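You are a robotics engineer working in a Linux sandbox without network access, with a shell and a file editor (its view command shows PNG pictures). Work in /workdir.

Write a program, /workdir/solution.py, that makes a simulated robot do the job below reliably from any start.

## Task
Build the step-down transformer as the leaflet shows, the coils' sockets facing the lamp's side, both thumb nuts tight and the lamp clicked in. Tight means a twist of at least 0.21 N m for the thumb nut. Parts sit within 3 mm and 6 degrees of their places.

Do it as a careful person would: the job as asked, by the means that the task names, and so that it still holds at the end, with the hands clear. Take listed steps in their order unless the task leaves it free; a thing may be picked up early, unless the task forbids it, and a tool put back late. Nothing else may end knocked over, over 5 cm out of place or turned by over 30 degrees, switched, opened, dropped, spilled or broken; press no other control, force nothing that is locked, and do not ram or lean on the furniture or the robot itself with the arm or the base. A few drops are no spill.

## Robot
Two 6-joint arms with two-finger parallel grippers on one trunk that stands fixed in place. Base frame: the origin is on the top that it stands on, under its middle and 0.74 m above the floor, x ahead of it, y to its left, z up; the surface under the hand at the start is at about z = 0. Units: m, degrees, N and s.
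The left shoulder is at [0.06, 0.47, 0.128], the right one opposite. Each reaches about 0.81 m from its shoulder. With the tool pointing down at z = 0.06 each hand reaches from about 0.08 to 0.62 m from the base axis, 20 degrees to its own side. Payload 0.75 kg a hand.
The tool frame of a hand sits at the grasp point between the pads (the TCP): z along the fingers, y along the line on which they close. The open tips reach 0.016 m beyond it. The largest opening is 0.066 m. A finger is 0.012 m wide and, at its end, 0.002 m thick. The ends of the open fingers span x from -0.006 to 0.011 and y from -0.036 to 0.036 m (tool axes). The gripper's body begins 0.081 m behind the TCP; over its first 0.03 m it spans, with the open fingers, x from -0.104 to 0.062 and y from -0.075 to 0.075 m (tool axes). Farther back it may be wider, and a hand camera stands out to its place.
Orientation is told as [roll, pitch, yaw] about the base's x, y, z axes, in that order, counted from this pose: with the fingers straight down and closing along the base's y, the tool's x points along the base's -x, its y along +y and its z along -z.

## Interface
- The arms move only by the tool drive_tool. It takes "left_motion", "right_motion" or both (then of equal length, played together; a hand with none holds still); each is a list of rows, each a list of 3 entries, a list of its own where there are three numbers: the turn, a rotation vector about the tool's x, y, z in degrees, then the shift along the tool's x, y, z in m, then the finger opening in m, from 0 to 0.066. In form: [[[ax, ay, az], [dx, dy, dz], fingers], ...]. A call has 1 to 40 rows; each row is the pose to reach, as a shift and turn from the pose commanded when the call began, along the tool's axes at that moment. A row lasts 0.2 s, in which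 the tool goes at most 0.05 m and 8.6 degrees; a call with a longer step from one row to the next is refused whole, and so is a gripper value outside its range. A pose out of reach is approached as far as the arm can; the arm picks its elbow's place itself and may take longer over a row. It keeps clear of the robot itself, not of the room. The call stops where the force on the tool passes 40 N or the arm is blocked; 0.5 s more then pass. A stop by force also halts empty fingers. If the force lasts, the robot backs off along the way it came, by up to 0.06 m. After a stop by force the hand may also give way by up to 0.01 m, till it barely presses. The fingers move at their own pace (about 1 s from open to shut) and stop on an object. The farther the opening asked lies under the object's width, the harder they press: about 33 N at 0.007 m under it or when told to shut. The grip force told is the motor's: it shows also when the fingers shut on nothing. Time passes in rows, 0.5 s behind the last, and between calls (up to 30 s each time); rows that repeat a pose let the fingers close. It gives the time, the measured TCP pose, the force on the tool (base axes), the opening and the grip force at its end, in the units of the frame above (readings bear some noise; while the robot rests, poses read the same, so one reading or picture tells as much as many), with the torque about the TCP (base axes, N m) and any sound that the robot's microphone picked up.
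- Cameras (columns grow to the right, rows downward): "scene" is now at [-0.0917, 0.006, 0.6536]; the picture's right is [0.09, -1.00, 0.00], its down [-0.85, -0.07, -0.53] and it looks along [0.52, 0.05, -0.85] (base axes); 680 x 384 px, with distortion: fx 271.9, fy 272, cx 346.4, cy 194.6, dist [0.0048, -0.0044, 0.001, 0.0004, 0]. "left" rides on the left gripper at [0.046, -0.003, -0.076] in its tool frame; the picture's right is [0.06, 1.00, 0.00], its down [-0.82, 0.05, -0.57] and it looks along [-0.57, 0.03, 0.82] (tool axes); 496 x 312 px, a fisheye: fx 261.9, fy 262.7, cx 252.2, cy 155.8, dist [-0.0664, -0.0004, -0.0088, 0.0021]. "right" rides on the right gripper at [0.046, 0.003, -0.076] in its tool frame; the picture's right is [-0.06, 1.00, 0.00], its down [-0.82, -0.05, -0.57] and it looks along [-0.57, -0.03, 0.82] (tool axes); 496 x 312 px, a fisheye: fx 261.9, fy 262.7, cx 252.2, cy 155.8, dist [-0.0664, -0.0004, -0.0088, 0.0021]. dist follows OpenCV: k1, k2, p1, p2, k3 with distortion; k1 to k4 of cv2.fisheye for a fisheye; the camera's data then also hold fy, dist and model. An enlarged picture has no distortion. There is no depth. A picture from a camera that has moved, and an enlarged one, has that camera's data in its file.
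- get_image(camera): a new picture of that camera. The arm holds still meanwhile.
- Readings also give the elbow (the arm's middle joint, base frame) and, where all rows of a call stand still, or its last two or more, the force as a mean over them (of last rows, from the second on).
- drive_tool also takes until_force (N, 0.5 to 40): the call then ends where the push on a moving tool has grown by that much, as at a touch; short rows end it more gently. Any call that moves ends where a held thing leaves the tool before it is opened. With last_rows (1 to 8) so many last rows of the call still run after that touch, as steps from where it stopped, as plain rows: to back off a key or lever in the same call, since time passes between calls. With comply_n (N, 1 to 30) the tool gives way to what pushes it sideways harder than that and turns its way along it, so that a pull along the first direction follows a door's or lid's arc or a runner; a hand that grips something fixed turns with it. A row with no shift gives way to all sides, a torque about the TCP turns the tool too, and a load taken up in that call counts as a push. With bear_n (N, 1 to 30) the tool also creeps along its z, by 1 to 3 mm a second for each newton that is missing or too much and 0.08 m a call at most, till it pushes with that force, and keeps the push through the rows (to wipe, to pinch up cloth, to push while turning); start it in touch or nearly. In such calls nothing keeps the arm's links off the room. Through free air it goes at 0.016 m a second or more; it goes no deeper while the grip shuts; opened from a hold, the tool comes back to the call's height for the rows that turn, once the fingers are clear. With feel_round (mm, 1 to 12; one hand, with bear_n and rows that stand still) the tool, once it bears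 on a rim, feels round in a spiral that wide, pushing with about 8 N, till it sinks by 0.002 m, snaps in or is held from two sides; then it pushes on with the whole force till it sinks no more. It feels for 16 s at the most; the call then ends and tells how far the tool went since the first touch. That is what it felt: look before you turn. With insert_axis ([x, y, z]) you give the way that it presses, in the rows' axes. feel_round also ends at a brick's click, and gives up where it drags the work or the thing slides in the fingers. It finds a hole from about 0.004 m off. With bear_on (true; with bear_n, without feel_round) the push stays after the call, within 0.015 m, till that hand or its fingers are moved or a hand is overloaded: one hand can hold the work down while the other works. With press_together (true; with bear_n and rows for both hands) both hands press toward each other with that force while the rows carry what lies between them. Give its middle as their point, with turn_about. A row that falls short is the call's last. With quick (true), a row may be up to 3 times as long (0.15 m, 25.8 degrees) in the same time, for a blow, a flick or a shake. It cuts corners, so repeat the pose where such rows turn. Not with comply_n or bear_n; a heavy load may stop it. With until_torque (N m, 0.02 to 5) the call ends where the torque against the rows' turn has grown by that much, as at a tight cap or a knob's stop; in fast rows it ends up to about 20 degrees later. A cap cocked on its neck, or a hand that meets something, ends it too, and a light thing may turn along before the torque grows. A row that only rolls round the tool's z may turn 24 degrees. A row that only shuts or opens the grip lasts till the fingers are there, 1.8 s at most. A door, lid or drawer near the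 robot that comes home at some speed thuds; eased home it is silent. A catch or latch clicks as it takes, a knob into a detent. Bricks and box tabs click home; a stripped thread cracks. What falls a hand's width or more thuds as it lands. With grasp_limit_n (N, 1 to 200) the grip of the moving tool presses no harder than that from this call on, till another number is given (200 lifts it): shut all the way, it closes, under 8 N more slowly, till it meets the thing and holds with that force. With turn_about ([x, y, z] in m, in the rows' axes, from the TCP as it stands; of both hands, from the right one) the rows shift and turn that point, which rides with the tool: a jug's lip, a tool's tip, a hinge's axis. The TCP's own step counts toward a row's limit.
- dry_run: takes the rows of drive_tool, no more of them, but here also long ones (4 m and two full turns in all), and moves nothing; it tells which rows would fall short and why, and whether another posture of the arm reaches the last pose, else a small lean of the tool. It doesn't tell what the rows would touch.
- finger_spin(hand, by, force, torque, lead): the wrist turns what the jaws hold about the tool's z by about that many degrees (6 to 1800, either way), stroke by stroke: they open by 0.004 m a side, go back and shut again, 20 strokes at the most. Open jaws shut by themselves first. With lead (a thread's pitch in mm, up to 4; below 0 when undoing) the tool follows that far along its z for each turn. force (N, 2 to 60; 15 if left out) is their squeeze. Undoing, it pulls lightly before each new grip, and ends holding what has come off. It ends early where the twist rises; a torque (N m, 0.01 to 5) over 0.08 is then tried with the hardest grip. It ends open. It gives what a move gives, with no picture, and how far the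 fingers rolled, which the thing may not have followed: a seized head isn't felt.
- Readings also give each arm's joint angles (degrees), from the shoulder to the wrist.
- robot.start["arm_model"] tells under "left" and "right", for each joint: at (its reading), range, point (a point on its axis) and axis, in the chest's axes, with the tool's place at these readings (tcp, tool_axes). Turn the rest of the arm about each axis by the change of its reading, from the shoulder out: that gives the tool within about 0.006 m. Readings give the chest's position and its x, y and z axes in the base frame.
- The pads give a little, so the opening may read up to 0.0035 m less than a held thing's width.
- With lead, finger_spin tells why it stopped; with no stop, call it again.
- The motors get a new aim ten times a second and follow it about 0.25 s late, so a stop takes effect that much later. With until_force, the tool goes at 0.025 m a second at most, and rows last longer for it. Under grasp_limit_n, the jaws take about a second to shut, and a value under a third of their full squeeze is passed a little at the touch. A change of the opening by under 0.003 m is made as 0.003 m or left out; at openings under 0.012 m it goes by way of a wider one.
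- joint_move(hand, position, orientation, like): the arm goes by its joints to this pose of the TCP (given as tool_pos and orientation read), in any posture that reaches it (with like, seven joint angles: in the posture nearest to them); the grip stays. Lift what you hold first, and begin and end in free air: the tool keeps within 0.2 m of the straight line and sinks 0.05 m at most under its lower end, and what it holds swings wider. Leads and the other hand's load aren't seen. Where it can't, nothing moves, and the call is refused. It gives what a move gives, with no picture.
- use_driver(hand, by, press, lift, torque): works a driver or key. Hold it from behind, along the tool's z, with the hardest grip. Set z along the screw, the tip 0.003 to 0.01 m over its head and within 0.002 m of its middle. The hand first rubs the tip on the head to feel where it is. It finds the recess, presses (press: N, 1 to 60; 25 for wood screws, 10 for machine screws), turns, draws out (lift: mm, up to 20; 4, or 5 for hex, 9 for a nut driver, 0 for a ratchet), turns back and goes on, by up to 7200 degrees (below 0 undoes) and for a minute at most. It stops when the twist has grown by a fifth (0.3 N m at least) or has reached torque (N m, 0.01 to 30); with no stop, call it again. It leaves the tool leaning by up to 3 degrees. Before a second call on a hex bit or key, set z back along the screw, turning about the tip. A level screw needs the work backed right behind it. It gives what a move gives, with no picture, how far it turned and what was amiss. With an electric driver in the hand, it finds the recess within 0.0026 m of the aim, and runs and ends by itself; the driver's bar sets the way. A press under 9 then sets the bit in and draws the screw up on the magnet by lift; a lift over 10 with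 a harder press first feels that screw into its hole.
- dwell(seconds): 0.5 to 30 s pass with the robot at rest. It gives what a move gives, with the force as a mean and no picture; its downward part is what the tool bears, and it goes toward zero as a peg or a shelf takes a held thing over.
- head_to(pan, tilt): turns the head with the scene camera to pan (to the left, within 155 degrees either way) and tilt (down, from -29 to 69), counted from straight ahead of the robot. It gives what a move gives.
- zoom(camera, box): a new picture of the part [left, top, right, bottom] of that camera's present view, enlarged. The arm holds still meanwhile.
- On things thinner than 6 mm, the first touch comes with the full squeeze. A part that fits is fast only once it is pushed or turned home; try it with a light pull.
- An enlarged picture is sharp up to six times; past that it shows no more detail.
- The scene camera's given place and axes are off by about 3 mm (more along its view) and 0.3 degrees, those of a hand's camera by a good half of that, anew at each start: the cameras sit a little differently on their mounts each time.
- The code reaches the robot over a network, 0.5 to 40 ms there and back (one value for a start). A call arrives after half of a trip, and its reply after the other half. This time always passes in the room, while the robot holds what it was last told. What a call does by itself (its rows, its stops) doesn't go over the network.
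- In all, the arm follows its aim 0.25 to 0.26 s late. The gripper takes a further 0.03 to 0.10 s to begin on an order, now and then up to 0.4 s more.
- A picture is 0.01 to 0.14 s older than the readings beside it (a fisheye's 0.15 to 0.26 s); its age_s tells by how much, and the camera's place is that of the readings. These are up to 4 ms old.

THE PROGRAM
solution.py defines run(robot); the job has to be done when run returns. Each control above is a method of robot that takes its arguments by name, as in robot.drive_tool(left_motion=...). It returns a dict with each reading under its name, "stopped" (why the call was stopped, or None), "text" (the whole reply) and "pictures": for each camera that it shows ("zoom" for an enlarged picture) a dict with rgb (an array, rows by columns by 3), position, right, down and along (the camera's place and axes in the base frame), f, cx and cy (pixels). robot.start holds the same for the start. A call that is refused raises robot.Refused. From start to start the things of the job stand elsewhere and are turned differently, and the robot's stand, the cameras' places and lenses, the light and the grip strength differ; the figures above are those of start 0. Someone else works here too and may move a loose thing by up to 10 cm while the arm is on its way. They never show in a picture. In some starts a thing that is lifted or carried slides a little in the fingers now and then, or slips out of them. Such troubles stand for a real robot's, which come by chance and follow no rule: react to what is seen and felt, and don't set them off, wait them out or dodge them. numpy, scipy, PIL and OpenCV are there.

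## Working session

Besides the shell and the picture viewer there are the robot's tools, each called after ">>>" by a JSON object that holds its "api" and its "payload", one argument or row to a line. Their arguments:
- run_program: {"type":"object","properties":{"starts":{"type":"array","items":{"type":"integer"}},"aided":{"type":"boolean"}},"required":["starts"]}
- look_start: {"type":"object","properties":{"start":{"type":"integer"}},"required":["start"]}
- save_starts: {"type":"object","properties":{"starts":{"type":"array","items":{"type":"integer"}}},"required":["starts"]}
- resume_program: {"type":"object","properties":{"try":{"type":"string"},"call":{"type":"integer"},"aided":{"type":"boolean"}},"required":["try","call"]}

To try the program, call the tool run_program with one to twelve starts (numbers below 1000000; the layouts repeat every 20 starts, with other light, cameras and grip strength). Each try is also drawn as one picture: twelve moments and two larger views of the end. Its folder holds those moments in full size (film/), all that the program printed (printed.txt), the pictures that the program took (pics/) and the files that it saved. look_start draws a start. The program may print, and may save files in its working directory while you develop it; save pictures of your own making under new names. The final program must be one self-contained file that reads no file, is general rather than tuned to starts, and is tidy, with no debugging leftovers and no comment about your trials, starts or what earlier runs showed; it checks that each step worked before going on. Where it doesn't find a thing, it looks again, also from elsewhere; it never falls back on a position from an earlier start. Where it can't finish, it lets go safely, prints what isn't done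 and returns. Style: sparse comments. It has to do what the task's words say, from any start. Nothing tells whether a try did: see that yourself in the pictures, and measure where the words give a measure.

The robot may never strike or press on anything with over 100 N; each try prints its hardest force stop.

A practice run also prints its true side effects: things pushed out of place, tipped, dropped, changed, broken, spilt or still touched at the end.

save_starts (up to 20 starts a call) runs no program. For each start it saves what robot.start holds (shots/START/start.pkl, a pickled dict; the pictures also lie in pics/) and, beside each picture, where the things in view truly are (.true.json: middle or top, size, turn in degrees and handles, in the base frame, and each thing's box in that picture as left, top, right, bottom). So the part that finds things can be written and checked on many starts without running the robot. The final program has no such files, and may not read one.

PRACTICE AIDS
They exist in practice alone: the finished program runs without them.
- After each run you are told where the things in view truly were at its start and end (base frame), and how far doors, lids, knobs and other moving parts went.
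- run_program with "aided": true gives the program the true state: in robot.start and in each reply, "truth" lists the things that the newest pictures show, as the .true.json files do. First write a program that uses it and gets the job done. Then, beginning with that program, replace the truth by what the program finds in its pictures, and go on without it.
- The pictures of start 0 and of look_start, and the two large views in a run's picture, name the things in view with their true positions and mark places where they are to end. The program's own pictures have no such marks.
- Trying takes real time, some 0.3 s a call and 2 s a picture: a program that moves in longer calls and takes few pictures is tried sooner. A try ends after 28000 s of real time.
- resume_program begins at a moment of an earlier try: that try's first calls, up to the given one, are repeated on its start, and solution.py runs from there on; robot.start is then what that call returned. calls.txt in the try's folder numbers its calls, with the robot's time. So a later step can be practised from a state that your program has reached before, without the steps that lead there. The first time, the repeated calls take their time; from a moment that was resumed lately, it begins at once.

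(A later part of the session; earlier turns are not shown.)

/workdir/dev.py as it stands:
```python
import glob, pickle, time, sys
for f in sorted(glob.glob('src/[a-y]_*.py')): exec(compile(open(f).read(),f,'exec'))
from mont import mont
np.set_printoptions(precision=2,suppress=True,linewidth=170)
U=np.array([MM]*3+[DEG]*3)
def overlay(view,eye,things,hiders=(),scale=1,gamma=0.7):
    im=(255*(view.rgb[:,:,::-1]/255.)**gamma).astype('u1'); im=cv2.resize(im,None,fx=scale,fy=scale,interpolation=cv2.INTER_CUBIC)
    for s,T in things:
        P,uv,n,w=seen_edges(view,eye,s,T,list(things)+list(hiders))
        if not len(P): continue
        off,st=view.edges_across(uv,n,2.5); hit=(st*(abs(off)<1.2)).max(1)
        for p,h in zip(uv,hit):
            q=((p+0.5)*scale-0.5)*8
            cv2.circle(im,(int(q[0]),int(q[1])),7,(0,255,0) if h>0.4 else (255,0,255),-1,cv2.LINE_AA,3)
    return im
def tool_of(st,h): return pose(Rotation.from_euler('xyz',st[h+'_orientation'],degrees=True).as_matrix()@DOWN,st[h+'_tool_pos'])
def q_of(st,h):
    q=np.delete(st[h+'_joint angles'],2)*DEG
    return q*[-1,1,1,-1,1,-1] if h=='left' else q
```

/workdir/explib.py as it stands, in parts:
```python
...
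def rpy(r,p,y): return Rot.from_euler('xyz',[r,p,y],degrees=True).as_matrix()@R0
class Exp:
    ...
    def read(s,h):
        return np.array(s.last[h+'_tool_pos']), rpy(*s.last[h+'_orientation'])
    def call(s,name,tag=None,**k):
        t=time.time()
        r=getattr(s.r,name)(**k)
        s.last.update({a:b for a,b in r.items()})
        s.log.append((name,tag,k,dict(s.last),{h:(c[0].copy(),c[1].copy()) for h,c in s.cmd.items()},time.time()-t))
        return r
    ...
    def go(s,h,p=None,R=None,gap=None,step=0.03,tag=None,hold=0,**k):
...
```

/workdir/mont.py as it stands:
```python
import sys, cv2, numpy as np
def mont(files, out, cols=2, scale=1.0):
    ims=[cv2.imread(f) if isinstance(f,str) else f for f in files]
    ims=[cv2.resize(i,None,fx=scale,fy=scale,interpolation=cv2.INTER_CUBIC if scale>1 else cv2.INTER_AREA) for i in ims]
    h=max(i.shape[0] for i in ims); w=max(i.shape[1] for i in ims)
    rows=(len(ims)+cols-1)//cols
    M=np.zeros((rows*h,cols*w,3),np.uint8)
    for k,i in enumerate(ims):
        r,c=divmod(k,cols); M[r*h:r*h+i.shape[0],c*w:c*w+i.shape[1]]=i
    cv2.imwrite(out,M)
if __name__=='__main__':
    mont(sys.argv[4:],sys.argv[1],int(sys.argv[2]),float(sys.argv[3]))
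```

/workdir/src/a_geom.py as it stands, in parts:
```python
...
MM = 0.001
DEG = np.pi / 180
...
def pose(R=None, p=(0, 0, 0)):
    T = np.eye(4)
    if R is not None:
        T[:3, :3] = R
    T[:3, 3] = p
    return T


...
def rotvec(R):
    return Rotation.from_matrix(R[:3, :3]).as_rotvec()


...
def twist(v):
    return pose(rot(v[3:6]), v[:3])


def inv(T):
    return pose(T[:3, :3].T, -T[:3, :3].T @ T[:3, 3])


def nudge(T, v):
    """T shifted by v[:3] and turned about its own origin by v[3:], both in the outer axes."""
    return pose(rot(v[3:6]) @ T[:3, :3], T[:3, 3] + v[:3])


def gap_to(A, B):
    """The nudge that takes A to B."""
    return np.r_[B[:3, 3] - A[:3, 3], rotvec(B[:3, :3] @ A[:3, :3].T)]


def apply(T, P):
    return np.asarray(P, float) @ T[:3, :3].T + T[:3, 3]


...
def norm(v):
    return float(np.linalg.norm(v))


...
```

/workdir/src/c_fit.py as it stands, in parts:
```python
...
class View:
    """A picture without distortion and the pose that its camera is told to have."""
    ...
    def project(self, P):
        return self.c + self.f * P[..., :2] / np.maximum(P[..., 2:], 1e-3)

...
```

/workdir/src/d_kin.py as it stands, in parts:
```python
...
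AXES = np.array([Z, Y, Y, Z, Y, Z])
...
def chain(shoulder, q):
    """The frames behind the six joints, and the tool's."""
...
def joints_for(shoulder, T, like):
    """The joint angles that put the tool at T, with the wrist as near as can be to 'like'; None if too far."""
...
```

View /workdir/tmp/a.png

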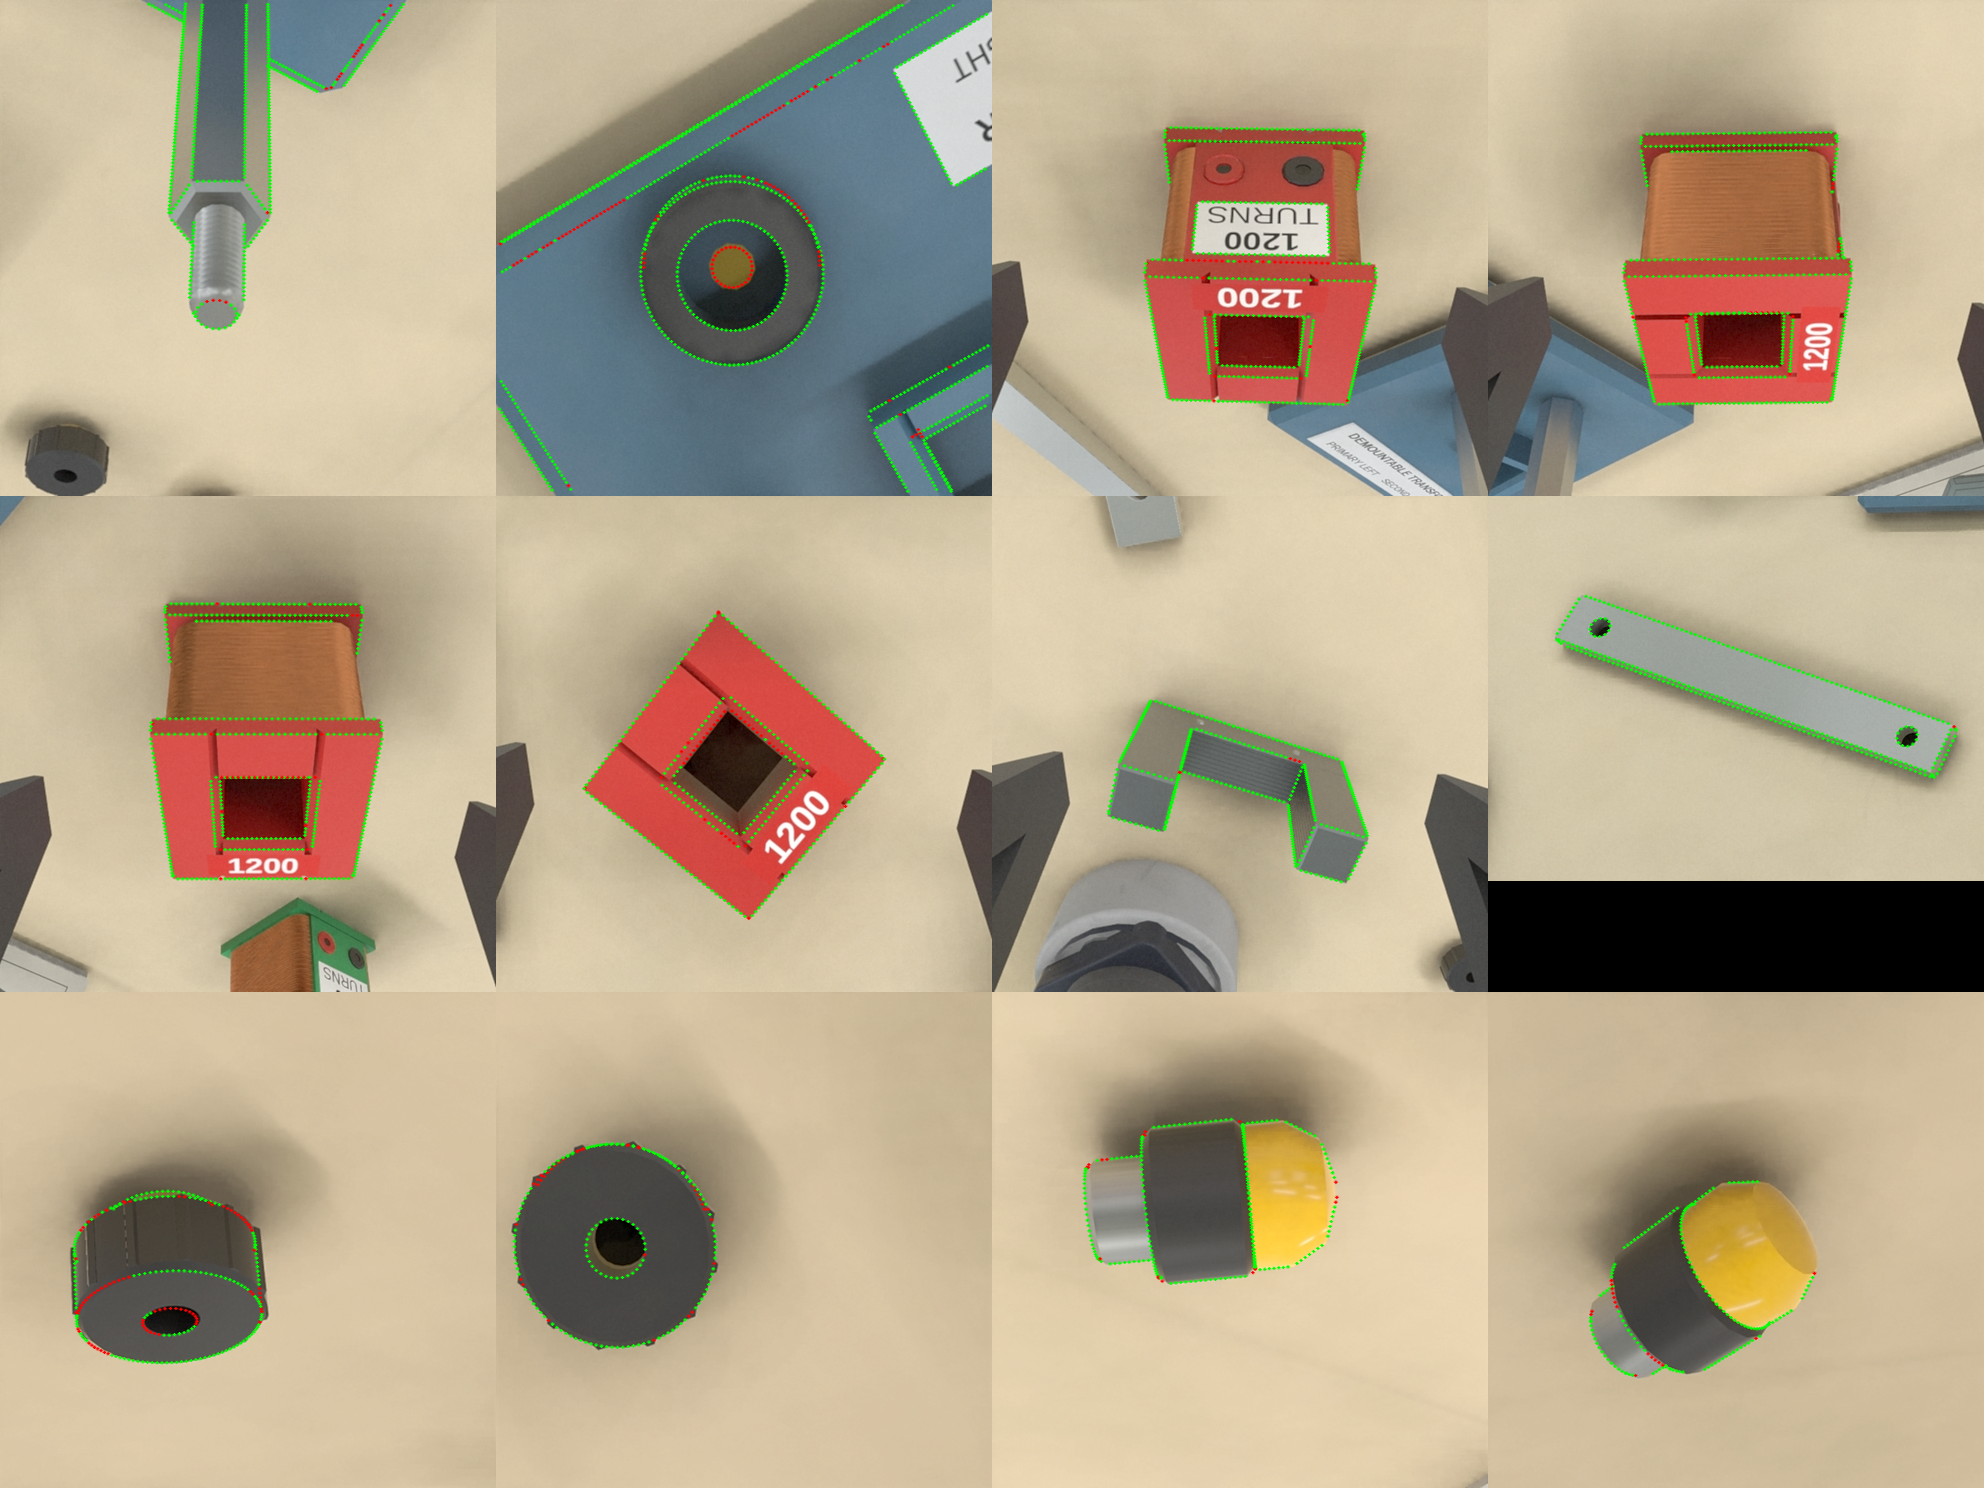

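```bash
cd /workdir; cat > m6.py <<'EOF'
from dev import *
def jac(fr):
    p=fr[-1][:3,3]; return np.array([np.r_[np.cross(f[:3,:3]@a,p-f[:3,3]),f[:3,:3]@a] for f,a in zip(fr,AXES)]).T
for r,(s,h) in enumerate(((1,'left'),(7,'left'),(14,'right'),(1,'right'),(7,'right'))):
    L=pickle.load(open(f'runs/005_start{s}/log.pkl','rb')); sh=np.array([0.06,0.47 if h=='left' else -0.47,0.128]); D=[]
    prev=None
    for n,tag,k,st,cmd,dt in L:
        if n!='drive_tool' or h+'_motion' not in k: continue
        if 'out of reach' in st['text']: break
        q=q_of(st,h); T=pose(cmd[h][1],cmd[h][0]); qc=joints_for(sh,T,q)
        rows=k[h+'_motion']; nr=len({str(x) for x in rows})
        if prev is not None and qc is not None and q[2]>25*DEG:
            g=gap_to(T,prev)*0.5/nr; q2=joints_for(sh,nudge(T,g),q)
            tau=jac(chain(sh,q)).T@np.r_[st[h+'_wrist_force'],st[h+'_wrist_torque']]
            if q2 is not None: D.append((q,(q-qc)/DEG,(qc-q2)/DEG,tau))
        prev=T
    if len(D)<20: continue
    q,e,v,tau=(np.array([d[i] for d in D]) for i in range(4)); print(s,h,len(D))
    for j in range(6):
        up=v[:,j]>0.15; dn=v[:,j]<-0.15; k=np.polyfit(e[:,j],tau[:,j],1)
        if up.sum()<2 or dn.sum()<2: continue
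        print('  j%d up %.2f+-%.2f down %.2f+-%.2f  tau=%.3f*e+%.2f  resid(deg) %.2f  tau up %.2f+-%.2f dn %.2f+-%.2f'%(j,np.median(e[up,j]),e[up,j].std(),np.median(e[dn,j]),e[dn,j].std(),k[0],k[1],np.std(tau[:,j]-np.polyval(k,e[:,j]))/abs(k[0]),np.median(tau[up,j]),tau[up,j].std(),np.median(tau[dn,j]),tau[dn,j].std()))
EOF
python3 m6.py
```

```text
1 left 79
  j0 up -0.25+-0.17 down 0.33+-0.17  tau=0.376*e+0.01  resid(deg) 0.89  tau up -0.18+-0.36 dn 0.12+-0.36
  j1 up 0.40+-0.43 down 1.59+-0.47  tau=0.041*e+0.18  resid(deg) 19.62  tau up 0.55+-0.86 dn -0.16+-0.66
  j2 up -1.72+-0.56 down -0.68+-0.55  tau=1.817*e+2.58  resid(deg) 0.97  tau up -2.29+-0.86 dn 2.57+-0.87
  j3 up -0.20+-0.15 down 0.10+-0.14  tau=0.096*e+0.02  resid(deg) 1.78  tau up 0.01+-0.20 dn 0.08+-0.17
  j4 up 1.60+-0.28 down 1.83+-0.33  tau=-0.402*e+0.69  resid(deg) 3.52  tau up 1.01+-1.09 dn -1.07+-1.26
  j5 up 0.10+-0.33 down 0.82+-0.34  tau=0.128*e+-0.06  resid(deg) 0.48  tau up -0.08+-0.02 dn 0.08+-0.03
7 left 77
  j0 up -0.28+-0.18 down 0.23+-0.15  tau=0.385*e+-0.03  resid(deg) 1.01  tau up -0.22+-0.36 dn 0.07+-0.44
  j1 up 0.33+-0.41 down 1.57+-0.64  tau=0.067*e+0.22  resid(deg) 12.77  tau up 0.52+-0.91 dn -0.11+-0.72
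  j2 up -1.26+-0.66 down -0.78+-0.60  tau=1.514*e+1.99  resid(deg) 1.21  tau up -2.36+-0.99 dn 2.18+-1.12
  j3 up -0.18+-0.15 down 0.20+-0.20  tau=0.185*e+-0.01  resid(deg) 0.77  tau up -0.06+-0.13 dn 0.04+-0.15
  j4 up 1.51+-0.33 down 1.80+-0.32  tau=-0.230*e+0.29  resid(deg) 6.63  tau up 0.61+-1.27 dn -1.40+-1.34
  j5 up 0.11+-0.35 down 0.81+-0.40  tau=0.110*e+-0.05  resid(deg) 0.58  tau up -0.08+-0.03 dn 0.08+-0.03
14 right 79
  j0 up -0.15+-0.10 down 0.22+-0.09  tau=0.532*e+0.00  resid(deg) 0.70  tau up -0.07+-0.37 dn 0.12+-0.36
  j1 up 0.39+-0.33 down 1.84+-0.49  tau=-0.006*e+0.30  resid(deg) 170.01  tau up 0.68+-0.94 dn 0.06+-0.98
  j2 up -1.23+-0.50 down -0.38+-0.50  tau=2.459*e+2.23  resid(deg) 0.68  tau up -2.21+-0.89 dn 2.35+-0.99
  j3 up -0.10+-0.19 down 0.30+-0.19  tau=0.032*e+0.01  resid(deg) 4.88  tau up -0.04+-0.15 dn 0.03+-0.17
  j4 up 1.24+-0.26 down 1.34+-0.23  tau=-1.574*e+1.98  resid(deg) 1.02  tau up 1.41+-1.18 dn -1.36+-1.44
  j5 up -0.73+-0.32 down 0.03+-0.24  tau=0.131*e+0.04  resid(deg) 0.41  tau up -0.08+-0.02 dn 0.08+-0.02
```

```bash
cd /workdir; cat > e4.py <<'EOF'
import builtins
def run(robot):
    out=open('out.txt','w'); real=builtins.print
    globals()['print']=lambda *a,**k: real(*a,file=out)
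    e=Exp(robot); h='right'; sh=np.array([0.06,-0.47,0.128])
    e.cmd={h:(e.cmd[h][0],rpy(0,0,0)) for h in e.cmd}
    e.go('left',[0.25,0.47,0.28]); e.go(h,[0.30,-0.05,0.2],rpy(0,0,60))
    q0=joints_for(sh,pose(e.cmd[h][1],e.cmd[h][0]),np.array([0,0,90,0,90,0])*DEG)
    D=[]
    for j,(st,n) in enumerate(((0.08,14),(0.15,16),(0.15,16),(0.1,12),(0.1,12),(0.12,12))):
        for k in list(range(1,n+1))+list(range(n-1,-n//2,-1))+[0]:
            q=q0.copy(); q[j]+=k*st*DEG; T=chain(sh,q)[-1]; e.go(h,T[:3,3],T[:3,:3])
            p,R=e.read(h); D.append((j,q,joints_for(sh,pose(R,p),q),p,dict(e.last)))
    pickle.dump((q0,D),open('sweep.pkl','wb'))
EOF
cat src/a_geom.py src/d_kin.py explib.py e4.py > solution.py
```

```text
(no output)
```

>>> {"api": "run_program", "payload": {
  "starts": [1]
}}

```text
start 1: the program ran to its end; ended at 159 s after 207 calls; force stops 0; side effects: none; picture: runs/006_start1/film.png
truly, at the start (base frame, m): horseshoe core middle [0.098, 0.068, 0.038], turned 133.0 degrees; red coil middle [0.296, 0.284, 0.025], turned 140.0 degrees; blue coil middle [0.321, -0.335, 0.025], turned -51.0 degrees; core yoke middle [0.263, -0.107, 0.01], turned -98.0 degrees; clamp bar middle [0.145, 0.25, 0.005], turned 69.0 degrees; thumb nut middle [0.149, -0.101, 0.009], turned -15.0 degrees; thumb nut middle [0.355, -0.19, 0.009], turned 157.0 degrees; plug-in lamp middle [0.429, -0.209, 0.014], turned 128.0 degrees; transformer foot middle [0.295, 0.1, 0.066], turned -90.0 degrees; leaflet middle [0.564, 0.147, 0.133], turned -88.0 degrees; green coil middle [0.37, 0.4, 0.025], turned -82.0 degrees
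truly, at the end (base frame, m): horseshoe core middle [0.098, 0.068, 0.038], turned 133.0 degrees; red coil middle [0.296, 0.284, 0.025], turned 140.0 degrees; blue coil middle [0.321, -0.335, 0.025], turned -51.0 degrees; core yoke middle [0.263, -0.107, 0.01], turned -98.0 degrees; clamp bar middle [0.145, 0.25, 0.005], turned 69.0 degrees; thumb nut middle [0.149, -0.101, 0.009], turned -15.0 degrees; thumb nut middle [0.355, -0.19, 0.009], turned 157.0 degrees; plug-in lamp middle [0.429, -0.209, 0.014], turned 128.0 degrees; transformer foot middle [0.295, 0.1, 0.066], turned -90.0 degrees; green coil middle [0.37, 0.4, 0.025], turned -82.0 degrees; leaflet middle [0.564, 0.147, 0.133], turned -88.0 degrees
```

```bash
cd /workdir; cat > m7.py <<'EOF'
from dev import *
q0,D=pickle.load(open('runs/006_start1/sweep.pkl','rb'))
print(q0/DEG)
for j in range(6):
    d=[x for x in D if x[0]==j]
    print(j,' '.join('%.2f:%.2f'%((x[1]-q0)[j]/DEG,(x[2]-q0)[j]/DEG) for x in d))
    print('   others range',np.ptp([x[2] for x in d],axis=0)/DEG)
EOF
python3 m7.py
```

```text
[60.26 26.02 58.57  0.   95.41  0.26]
0 0.08:0.02 0.16:0.02 0.24:0.13 0.32:0.13 0.40:0.14 0.48:0.33 0.56:0.34 0.64:0.34 0.72:0.55 0.80:0.67 0.88:0.78 0.96:0.79 1.04:0.86 1.12:0.91 1.04:0.92 0.96:0.94 0.88:0.94 0.80:0.94 0.72:0.95 0.64:0.93 0.56:0.93 0.48:0.78 0.40:0.66 0.32:0.59 0.24:0.59 0.16:0.44 0.08:0.27 0.00:0.28 -0.08:0.28 -0.16:0.28 -0.24:-0.07 -0.32:-0.07 -0.40:-0.07 -0.48:-0.23 0.00:-0.22
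   others range [1.17 0.32 0.53 0.4  0.86 0.86]
1 0.15:1.21 0.30:1.24 0.45:1.23 0.60:1.53 0.75:1.49 0.90:1.47 1.05:1.54 1.20:1.64 1.35:2.29 1.50:2.49 1.65:2.45 1.80:2.52 1.95:2.46 2.10:2.46 2.25:2.70 2.40:2.69 2.25:2.73 2.10:2.95 1.95:2.98 1.80:2.96 1.65:3.04 1.50:2.99 1.35:3.02 1.20:2.94 1.05:2.93 0.90:2.97 0.75:2.90 0.60:2.90 0.45:2.88 0.30:3.00 0.15:2.44 0.00:2.30 -0.15:2.27 -0.30:1.83 -0.45:1.66 -0.60:1.64 -0.75:1.58 -0.90:1.38 -1.05:1.28 0.00:1.31
   others range [0.23 1.83 1.   0.21 1.25 0.18]
2 0.15:-1.73 0.30:-1.47 0.45:-0.90 0.60:-0.92 0.75:-0.87 0.90:-0.52 1.05:-0.33 1.20:-0.23 1.35:-0.13 1.50:-0.01 1.65:0.32 1.80:0.39 1.95:0.44 2.10:0.68 2.25:0.60 2.40:0.62 2.25:0.68 2.10:0.72 1.95:0.69 1.80:0.60 1.65:0.61 1.50:0.60 1.35:0.40 1.20:0.45 1.05:-0.17 0.90:0.00 0.75:-0.18 0.60:-0.76 0.45:-0.64 0.30:-0.78 0.15:-0.80 0.00:-1.34 -0.15:-1.34 -0.30:-1.36 -0.45:-1.50 -0.60:-1.61 -0.75:-1.65 -0.90:-1.88 -1.05:-2.22 0.00:-1.97
   others range [0.05 0.2  2.94 0.1  0.77 0.04]
3 0.10:0.00 0.20:0.00 0.30:0.00 0.40:0.00 0.50:0.51 0.60:0.61 0.70:0.61 0.80:0.61 0.90:0.61 1.00:0.61 1.10:1.11 1.20:1.11 1.10:1.11 1.00:1.01 0.90:1.01 0.80:1.01 0.70:1.01 0.60:0.61 0.50:0.61 0.40:0.61 0.30:0.41 0.20:0.41 0.10:0.41 0.00:0.11 -0.10:0.00 -0.20:0.00 -0.30:0.00 -0.40:0.00 -0.50:-0.10 0.00:-0.10
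   others range [0.07 0.18 0.69 1.21 0.71 0.12]
4 0.10:1.68 0.20:1.82 0.30:2.03 0.40:1.99 0.50:1.99 0.60:1.82 0.70:2.32 0.80:2.32 0.90:2.31 1.00:2.29 1.10:2.65 1.20:2.65 1.10:2.65 1.00:2.65 0.90:2.65 0.80:2.79 0.70:2.21 0.60:2.21 0.50:2.44 0.40:2.51 0.30:2.40 0.20:2.43 0.10:1.73 0.00:1.73 -0.10:1.73 -0.20:1.75 -0.30:1.76 -0.40:1.79 -0.50:0.72 0.00:1.29
   others range [0.05 0.18 0.49 0.1  2.06 0.04]
5 0.12:-0.10 0.24:-0.10 0.36:-0.10 0.48:-0.09 0.60:0.05 0.72:0.43 0.84:0.43 0.96:0.43 1.08:0.43 1.20:0.67 1.32:0.66 1.44:1.05 1.32:1.05 1.20:1.05 1.08:1.03 0.96:1.03 0.84:0.83 0.72:0.62 0.60:0.63 0.48:0.63 0.36:0.63 0.24:0.63 0.12:0.05 0.00:0.06 -0.12:0.06 -0.24:-0.04 -0.36:-0.30 -0.48:-0.30 -0.60:-0.52 0.00:-0.45
   others range [0.1  0.19 0.37 0.23 0.73 1.57]
```

```bash
cd /workdir
cat > e5.py <<'EOF'
import builtins
def run(robot):
    out=open('out.txt','w'); real=builtins.print
    globals()['print']=lambda *a,**k: real(*a,file=out)
    e=Exp(robot); rng=np.random.default_rng(1)
    e.cmd={h:(e.cmd[h][0],rpy(0,0,0)) for h in e.cmd}
    e.go('left',[0.25,0.47,0.28]); D=[];S=[]
    h='right'; sh=np.array([0.06,-0.47,0.128])
    r=e.call('joint_move',hand=h,position=[0.3,-0.3,0.22],orientation=[0,0,30]); print(r['text']); e.cmd[h]=(np.array([0.3,-0.3,0.22]),rpy(0,0,30))
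    like=np.array([0,0,90,0,90,0])*DEG
    def send(qs):
        T0=pose(e.cmd[h][1],e.cmd[h][0]); rows=[]
        for q in qs:
            T=chain(sh,q)[-1]; d=inv(T0)@T; rows.append([list(rotvec(d)/DEG),list(d[:3,3]),0.066])
        e.cmd[h]=(T[:3,3],T[:3,:3]); r=e.call('drive_tool',right_motion=rows)
        if 'out of reach' in r['text'] or r['stopped']: print('BAD',r['text'])
        p,R=e.read(h); return joints_for(sh,pose(R,p),qs[-1])
    qc=joints_for(sh,pose(e.cmd[h][1],e.cmd[h][0]),like); n=0
    while n<45:
        p=np.array([rng.uniform(0.12,0.45),rng.uniform(-0.4,0.0),rng.uniform(0.17,0.22)])
        q=joints_for(sh,pose(rpy(rng.uniform(-20,20),rng.uniform(-20,20),rng.uniform(-20,100)),p),like)
        if q is None or q[2]<25*DEG or q[4]>115*DEG or q[2]>135*DEG or np.hypot(p[0],p[1])<0.2: continue
        k=int(np.ceil(np.abs(q-qc).max()/DEG/3.5))
        if k>35: continue
        qs=[qc+(q-qc)*(i+1)/k for i in range(k)]
        if min(chain(sh,x)[-1][2,3] for x in qs)<0.165: continue
        n+=1
        qm=send(qs); D.append((q,qm,q-qc,dict(e.last))); 
        q2=q+rng.choice([-1,1],6)*2.5*DEG*np.array([1,1,1,1,1,1]); q2[2]=q[2]-(q2[1]-q[1])*rng.choice([1,1,1,-0.8])
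        if chain(sh,q2)[-1][2,3]>0.16:
            qm=send([q+(q2-q)*t for t in(0.4,0.8,1)]); D.append((q2,qm,q2-q,dict(e.last))); q=q2
        qc=q
    pickle.dump(D,open('sag.pkl','wb'))
    half=np.array([0.2,0.65,0.4,0.12,0.1,0.33])*DEG
    p=np.array([0.3,-0.05,0.2]); q=joints_for(sh,pose(rpy(0,0,60),p),like); k=int(np.ceil(np.abs(q-qc).max()/DEG/3.5))
    qm=send([qc+(q-qc)*(i+1)/k for i in range(k)]); qc=q; bias=qc-qm
    for mode in('plain','jig','dither'):
      for trial in range(5):
        goal=joints_for(sh,pose(rpy(0,0,60+rng.uniform(-2,2)),p+rng.uniform(-0.005,0.005,3)),like); errs=[]
        for it in range(9):
            d=goal-qm; want=np.abs(d)>np.array([0.03,0.04,0.04,0.15,0.15,0.15])*DEG
            if mode=='dither':
                c=goal+bias; sg=np.array([1,1,-1,1,1,1])
                new=send([c+sg*half*a for a in(1.5,-1.3,1.1,-0.9,0.7,-0.5,0)]); bias+=0.8*((c-new)-bias)
            else:
                c=np.where(want,goal+bias+np.sign(d)*half,goal+bias)
                new=send([c] if mode=='plain' else [c,c+np.array([0,0,0,0,0,1.3])*DEG*-np.sign(d[5]),c,c])
                bias=np.where(want,bias+0.7*(c-new-np.sign(d)*half-bias),np.clip(bias,c-new-half,c-new+half))
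            qm=new; qc=c
            g=gap_to(chain(sh,goal)[-1],chain(sh,qm)[-1]); errs.append('%.1f/%.1f/%.1f'%(norm(g[:2])/MM,g[2]/MM,norm(g[3:])/DEG))
        print(mode,' '.join(errs))
    out.flush()
EOF
cat src/a_geom.py src/d_kin.py explib.py e5.py > solution.py
```

```text
(no output)
```

>>> {"api": "run_program", "payload": {
  "starts": [1],
  "aided": true
}}

```text
start 1: the program ran to its end; ended at 407 s after 228 calls; force stops 0; side effects: none; picture: runs/007_start1/film.png
truly, at the start (base frame, m): horseshoe core middle [0.098, 0.068, 0.038], turned 133.0 degrees; red coil middle [0.296, 0.284, 0.025], turned 140.0 degrees; blue coil middle [0.321, -0.335, 0.025], turned -51.0 degrees; core yoke middle [0.263, -0.107, 0.01], turned -98.0 degrees; clamp bar middle [0.145, 0.25, 0.005], turned 69.0 degrees; thumb nut middle [0.149, -0.101, 0.009], turned -15.0 degrees; thumb nut middle [0.355, -0.19, 0.009], turned 157.0 degrees; plug-in lamp middle [0.429, -0.209, 0.014], turned 128.0 degrees; transformer foot middle [0.295, 0.1, 0.066], turned -90.0 degrees; leaflet middle [0.564, 0.147, 0.133], turned -88.0 degrees; green coil middle [0.37, 0.4, 0.025], turned -82.0 degrees
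truly, at the end (base frame, m): horseshoe core middle [0.098, 0.068, 0.038], turned 133.0 degrees; red coil middle [0.296, 0.284, 0.025], turned 140.0 degrees; blue coil middle [0.321, -0.335, 0.025], turned -51.0 degrees; core yoke middle [0.263, -0.107, 0.01], turned -98.0 degrees; clamp bar middle [0.145, 0.25, 0.005], turned 69.0 degrees; thumb nut middle [0.149, -0.101, 0.009], turned -15.0 degrees; thumb nut middle [0.355, -0.19, 0.009], turned 157.0 degrees; plug-in lamp middle [0.429, -0.209, 0.014], turned 128.0 degrees; transformer foot middle [0.295, 0.1, 0.066], turned -90.0 degrees; green coil middle [0.37, 0.4, 0.025], turned -82.0 degrees; leaflet middle [0.564, 0.147, 0.133], turned -88.0 degrees
```

```bash
cd /workdir; grep -v "^left\|^chest\|^head" runs/007_start1/out.txt | cut -c1-200; cat > m8.py <<'EOF'
from dev import *
D=pickle.load(open('runs/007_start1/sag.pkl','rb')); sh=np.array([0.06,-0.47,0.128])
def feats(q):
    fr=chain(sh,q); out=lambda T:(T[:3,3]-sh)@fr[0][:3,0]
    return out(fr[2]),out(fr[4])-out(fr[2]),out(fr[6])-out(fr[4])
e=np.array([(d[0]-d[1])/DEG for d in D]); v=np.array([np.sign(d[2]) for d in D]); F=np.array([feats(d[1]) for d in D])
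for j in range(6):
    A=np.c_[np.ones(len(e)),v[:,j],F,v[:,j,None]*F[:,:2]]
    for cols in([0,1],[0,1,2,3,4],[0,1,2,3,4,5,6]):
        x=np.linalg.lstsq(A[:,cols],e[:,j],rcond=None)[0]; print(j,x,'rms %.2f'%np.std(A[:,cols]@x-e[:,j]))
print(F.mean(0),F.std(0))
EOF
python3 m8.py
```

```text
1  left cmd [250. 470. 280.] err [ 3.  -1.7  5.4] [ 0.   0.4 -0.3] F [3.8, -0.4, 4.2] gap 0.066 
t: 4.1
right_tool_pos: [0.3, -0.2982, 0.2149]
right_orientation: [-0.1, 1.1, 29.7]
right_wrist_force: [5.0, 3.3, 2.7]
right_wrist_torque: [-0.03, 0.07, -0.04]
right_finger_gap: 0.066
right_finger_force: 0.0
right_joint angles: [35.5, -11.3, 0.0, 104.9, 0.0, 87.5, 5.8]
right_elbow: [0.0601, -0.4701, 0.434]
plain 2.3/-3.1/0.3 1.1/-3.0/0.2 1.5/-0.9/0.4 1.3/1.7/0.6 0.6/2.5/0.3 1.0/-0.0/0.1 1.0/-0.9/0.1 1.0/-0.9/0.2 1.1/0.3/0.3
plain 2.0/-2.1/0.1 1.5/-1.2/0.2 0.2/0.6/0.2 1.1/-0.1/0.1 1.0/-0.1/0.2 0.9/0.9/0.2 0.3/0.8/0.2 0.6/0.7/0.2 0.6/0.5/0.2
plain 1.1/-1.3/0.1 1.2/-0.9/0.1 0.5/1.0/0.2 0.5/0.5/0.1 0.6/0.2/0.2 0.3/-0.1/0.2 0.9/-0.1/0.2 1.1/-1.9/0.1 0.1/-0.7/0.2
plain 1.0/0.8/0.3 2.0/0.8/0.3 1.0/0.5/0.3 0.6/0.6/0.3 0.3/0.5/0.2 1.0/0.2/0.2 0.6/-0.0/0.1 0.5/-0.0/0.1 1.0/0.3/0.2
plain 0.8/-2.0/0.2 0.4/1.1/0.2 0.6/0.2/0.3 0.5/0.2/0.1 0.6/0.9/0.1 1.5/0.9/0.3 0.9/-0.2/0.2 0.5/2.5/0.2 1.1/2.0/0.4
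jig 1.0/-2.7/0.4 0.9/1.7/0.5 0.3/-3.0/0.3 0.3/4.0/0.2 0.2/-3.4/0.1 1.2/0.1/0.3 0.6/0.3/0.4 1.8/0.5/0.6 0.9/-0.1/0.3
jig 1.1/-0.8/0.2 1.2/0.4/0.4 1.8/0.9/0.6 0.6/-2.1/0.5 0.5/0.6/0.3 0.9/0.9/0.2 0.2/-0.5/0.5 1.1/0.2/0.3 1.1/0.1/0.1
jig 0.5/-0.7/0.2 1.3/-0.3/0.5 0.7/-0.3/0.2 0.1/-0.4/0.3 0.7/0.0/0.4 0.8/0.0/0.3 1.6/-0.5/0.5 1.8/1.6/0.5 0.9/1.2/0.3
jig 0.9/-1.0/0.1 0.7/-0.8/0.5 1.4/-0.5/0.3 1.2/-0.2/0.2 0.2/-0.3/0.1 0.6/0.7/0.4 0.7/0.1/0.4 0.6/0.2/0.1 0.8/0.2/0.1
jig 1.1/-0.3/0.2 0.2/-1.0/0.1 1.1/-0.7/0.2 0.5/0.6/0.2 0.4/1.2/0.7 1.1/-1.0/0.6 0.1/-0.9/0.1 0.5/0.9/0.2 0.8/-0.5/0.5
dither 1.3/0.9/0.2 1.7/1.2/0.2 0.9/1.9/0.3 0.6/0.3/0.2 0.5/0.1/0.2 0.5/-1.7/0.2 0.7/-1.8/0.4 0.9/-2.9/0.2 0.7/-1.8/0.1
dither 3.0/3.2/0.3 0.9/2.7/0.4 0.2/2.0/0.1 0.8/-2.6/0.2 0.8/-1.9/0.2 0.1/1.0/0.3 1.2/-1.2/0.1 0.4/-1.9/0.1 1.9/-0.7/0.5
dither 2.3/7.4/0.6 1.7/0.1/0.4 0.4/-2.1/0.5 1.5/-4.1/0.2 1.2/-0.6/0.1 1.0/2.4/0.1 1.4/1.1/0.5 0.2/0.4/0.1 1.2/-0.8/0.4
dither 1.2/-3.9/0.2 1.8/1.8/0.2 1.9/1.7/0.5 1.4/-0.9/0.4 1.9/0.4/0.3 1.5/3.3/0.4 1.0/0.6/0.4 0.4/-1.2/0.1 1.2/0.0/0.5
dither 3.2/-3.4/0.2 0.2/-1.3/0.1 1.9/0.4/0.3 0.5/0.7/0.1 0.1/1.1/0.3 0.6/2.3/0.4 0.9/1.1/0.3 0.5/-3.2/0.3 1.3/-3.2/0.6
0 [-0.01  0.24] rms 0.21
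0 [ 2.88  0.25 -0.02 -9.76 -1.51] rms 0.20
0 [ 2.84 -1.89 -0.03 -9.64 -1.51 -0.21  7.25] rms 0.20
1 [-0.75  0.42] rms 0.38
1 [-9.27  0.53 -3.08 29.33  0.59] rms 0.23
1 [-4.73 -0.18 -3.1  13.85 -0.07  1.33  2.14] rms 0.19
2 [-0.52  0.55] rms 0.27
2 [  6.11   0.56   0.33 -22.4   -1.24] rms 0.26
2 [  7.93  -2.03   0.47 -28.67  -1.31  -0.68   8.85] rms 0.26
3 [0.02 0.19] rms 0.17
3 [-2.72  0.19 -0.4   9.31 -0.39] rms 0.16
3 [-2.55  0.21 -0.37  8.72 -0.45  0.14 -0.09] rms 0.16
4 [0.01 0.19] rms 0.21
4 [-2.17  0.16 -0.24  7.32 -1.63] rms 0.20
4 [-2.76 -3.76 -0.25  9.26 -1.71  0.31 13.14] rms 0.19
5 [-0.01  0.28] rms 0.25
5 [ 2.44  0.28 -0.06 -8.29 -1.43] rms 0.24
5 [  3.69  -0.96   0.1  -12.56  -1.47  -0.44   4.26] rms 0.24
[ 0.06  0.3  -0.01] [0.11 0.   0.04]
```

```bash
cd /workdir
cat > m9.py <<'EOF'
from dev import *
P=pickle.load(open('runs/004_start1/pics.pkl','rb'))
off=np.array([-0.36,-0.09,-0.22,1.16,1.04,2.46])*DEG; b=np.array([2.82,-1.06,-0.54])*MM; cam=np.array([0.47,-0.16,-4.85,-0.25,-0.09,-0.06])*U
sh=np.array([0.06,0.47,0.128]); sc=np.array([-5.72,-0.92,6.12,0.35,-0.18,0.33])*U
def finger(i,g):
    return [(x,i*(g/2+d),z) for x,d,z in FING]
FING=[(-5,0,16),(6,0,16),(-5,2,16),(6,2,16),(-19,0,-42),(19,0,-42),(-12,22,-45),(18,22,-45),(-19,0,-60),(19,0,-60),(-12,24,-60),(18,24,-60)]
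def box(xs,ys,zs): return list(itertools.product(xs,ys,zs))
G=[finger(1,66),finger(-1,66),box((-22,22),(33,60),(-81,-58)),box((-22,22),(-60,-33),(-81,-58)),box((-24,24),(-75,75),(-108,-80)),box((-106,-58),(-22,22),(-128,-81)),box((-60,-20),(-14,14),(-128,-104)),box((36,62),(-10,10),(-96,-74)),box((-24,24),(-26,26),(-165,-105))]
def draw(im,v,E,T,solids,s=1):
    for pts in solids:
        uv=v.project(apply(inv(E)@T,np.array(pts,float)*MM))
        cv2.polylines(im,[cv2.convexHull((uv*s).astype(np.int32))],True,(0,255,0),1,cv2.LINE_AA)
out=[]
for i in (33,34,35,36,37):
    p=P[i]; v=View(p['pic']); q=joints_for(sh,tool_of(p['st'],'left'),q_of(p['st'],'left')); fr=chain(sh+b,q+off)
    im=(255*(v.rgb[:,:,::-1]/255.)**0.5).astype('u1'); E=nudge(v.T,sc)
    draw(im,v,E,fr[-1],G); draw(im,v,E,fr[4],[box((-22,22),(-32,32),(-20,70))]); draw(im,v,E,fr[3],[box((-24,24),(-38,38),(-105,20))]); draw(im,v,E,fr[2],[box((-22,22),(-30,30),(0,200))]); out.append(im)
p=P[28]; v=View(p['pic']); Tt=tool_of(p['st'],'left'); C=inv(Tt)@v.T@twist(cam)
im=(255*(v.rgb[:,:,::-1]/255.)**0.5).astype('u1'); draw(im,v,C,np.eye(4),G[:2]); out.append(im[111:])
mont(out,'tmp/a.png',3,0.95)
EOF
python3 m9.py
```

```text
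(no output)
```

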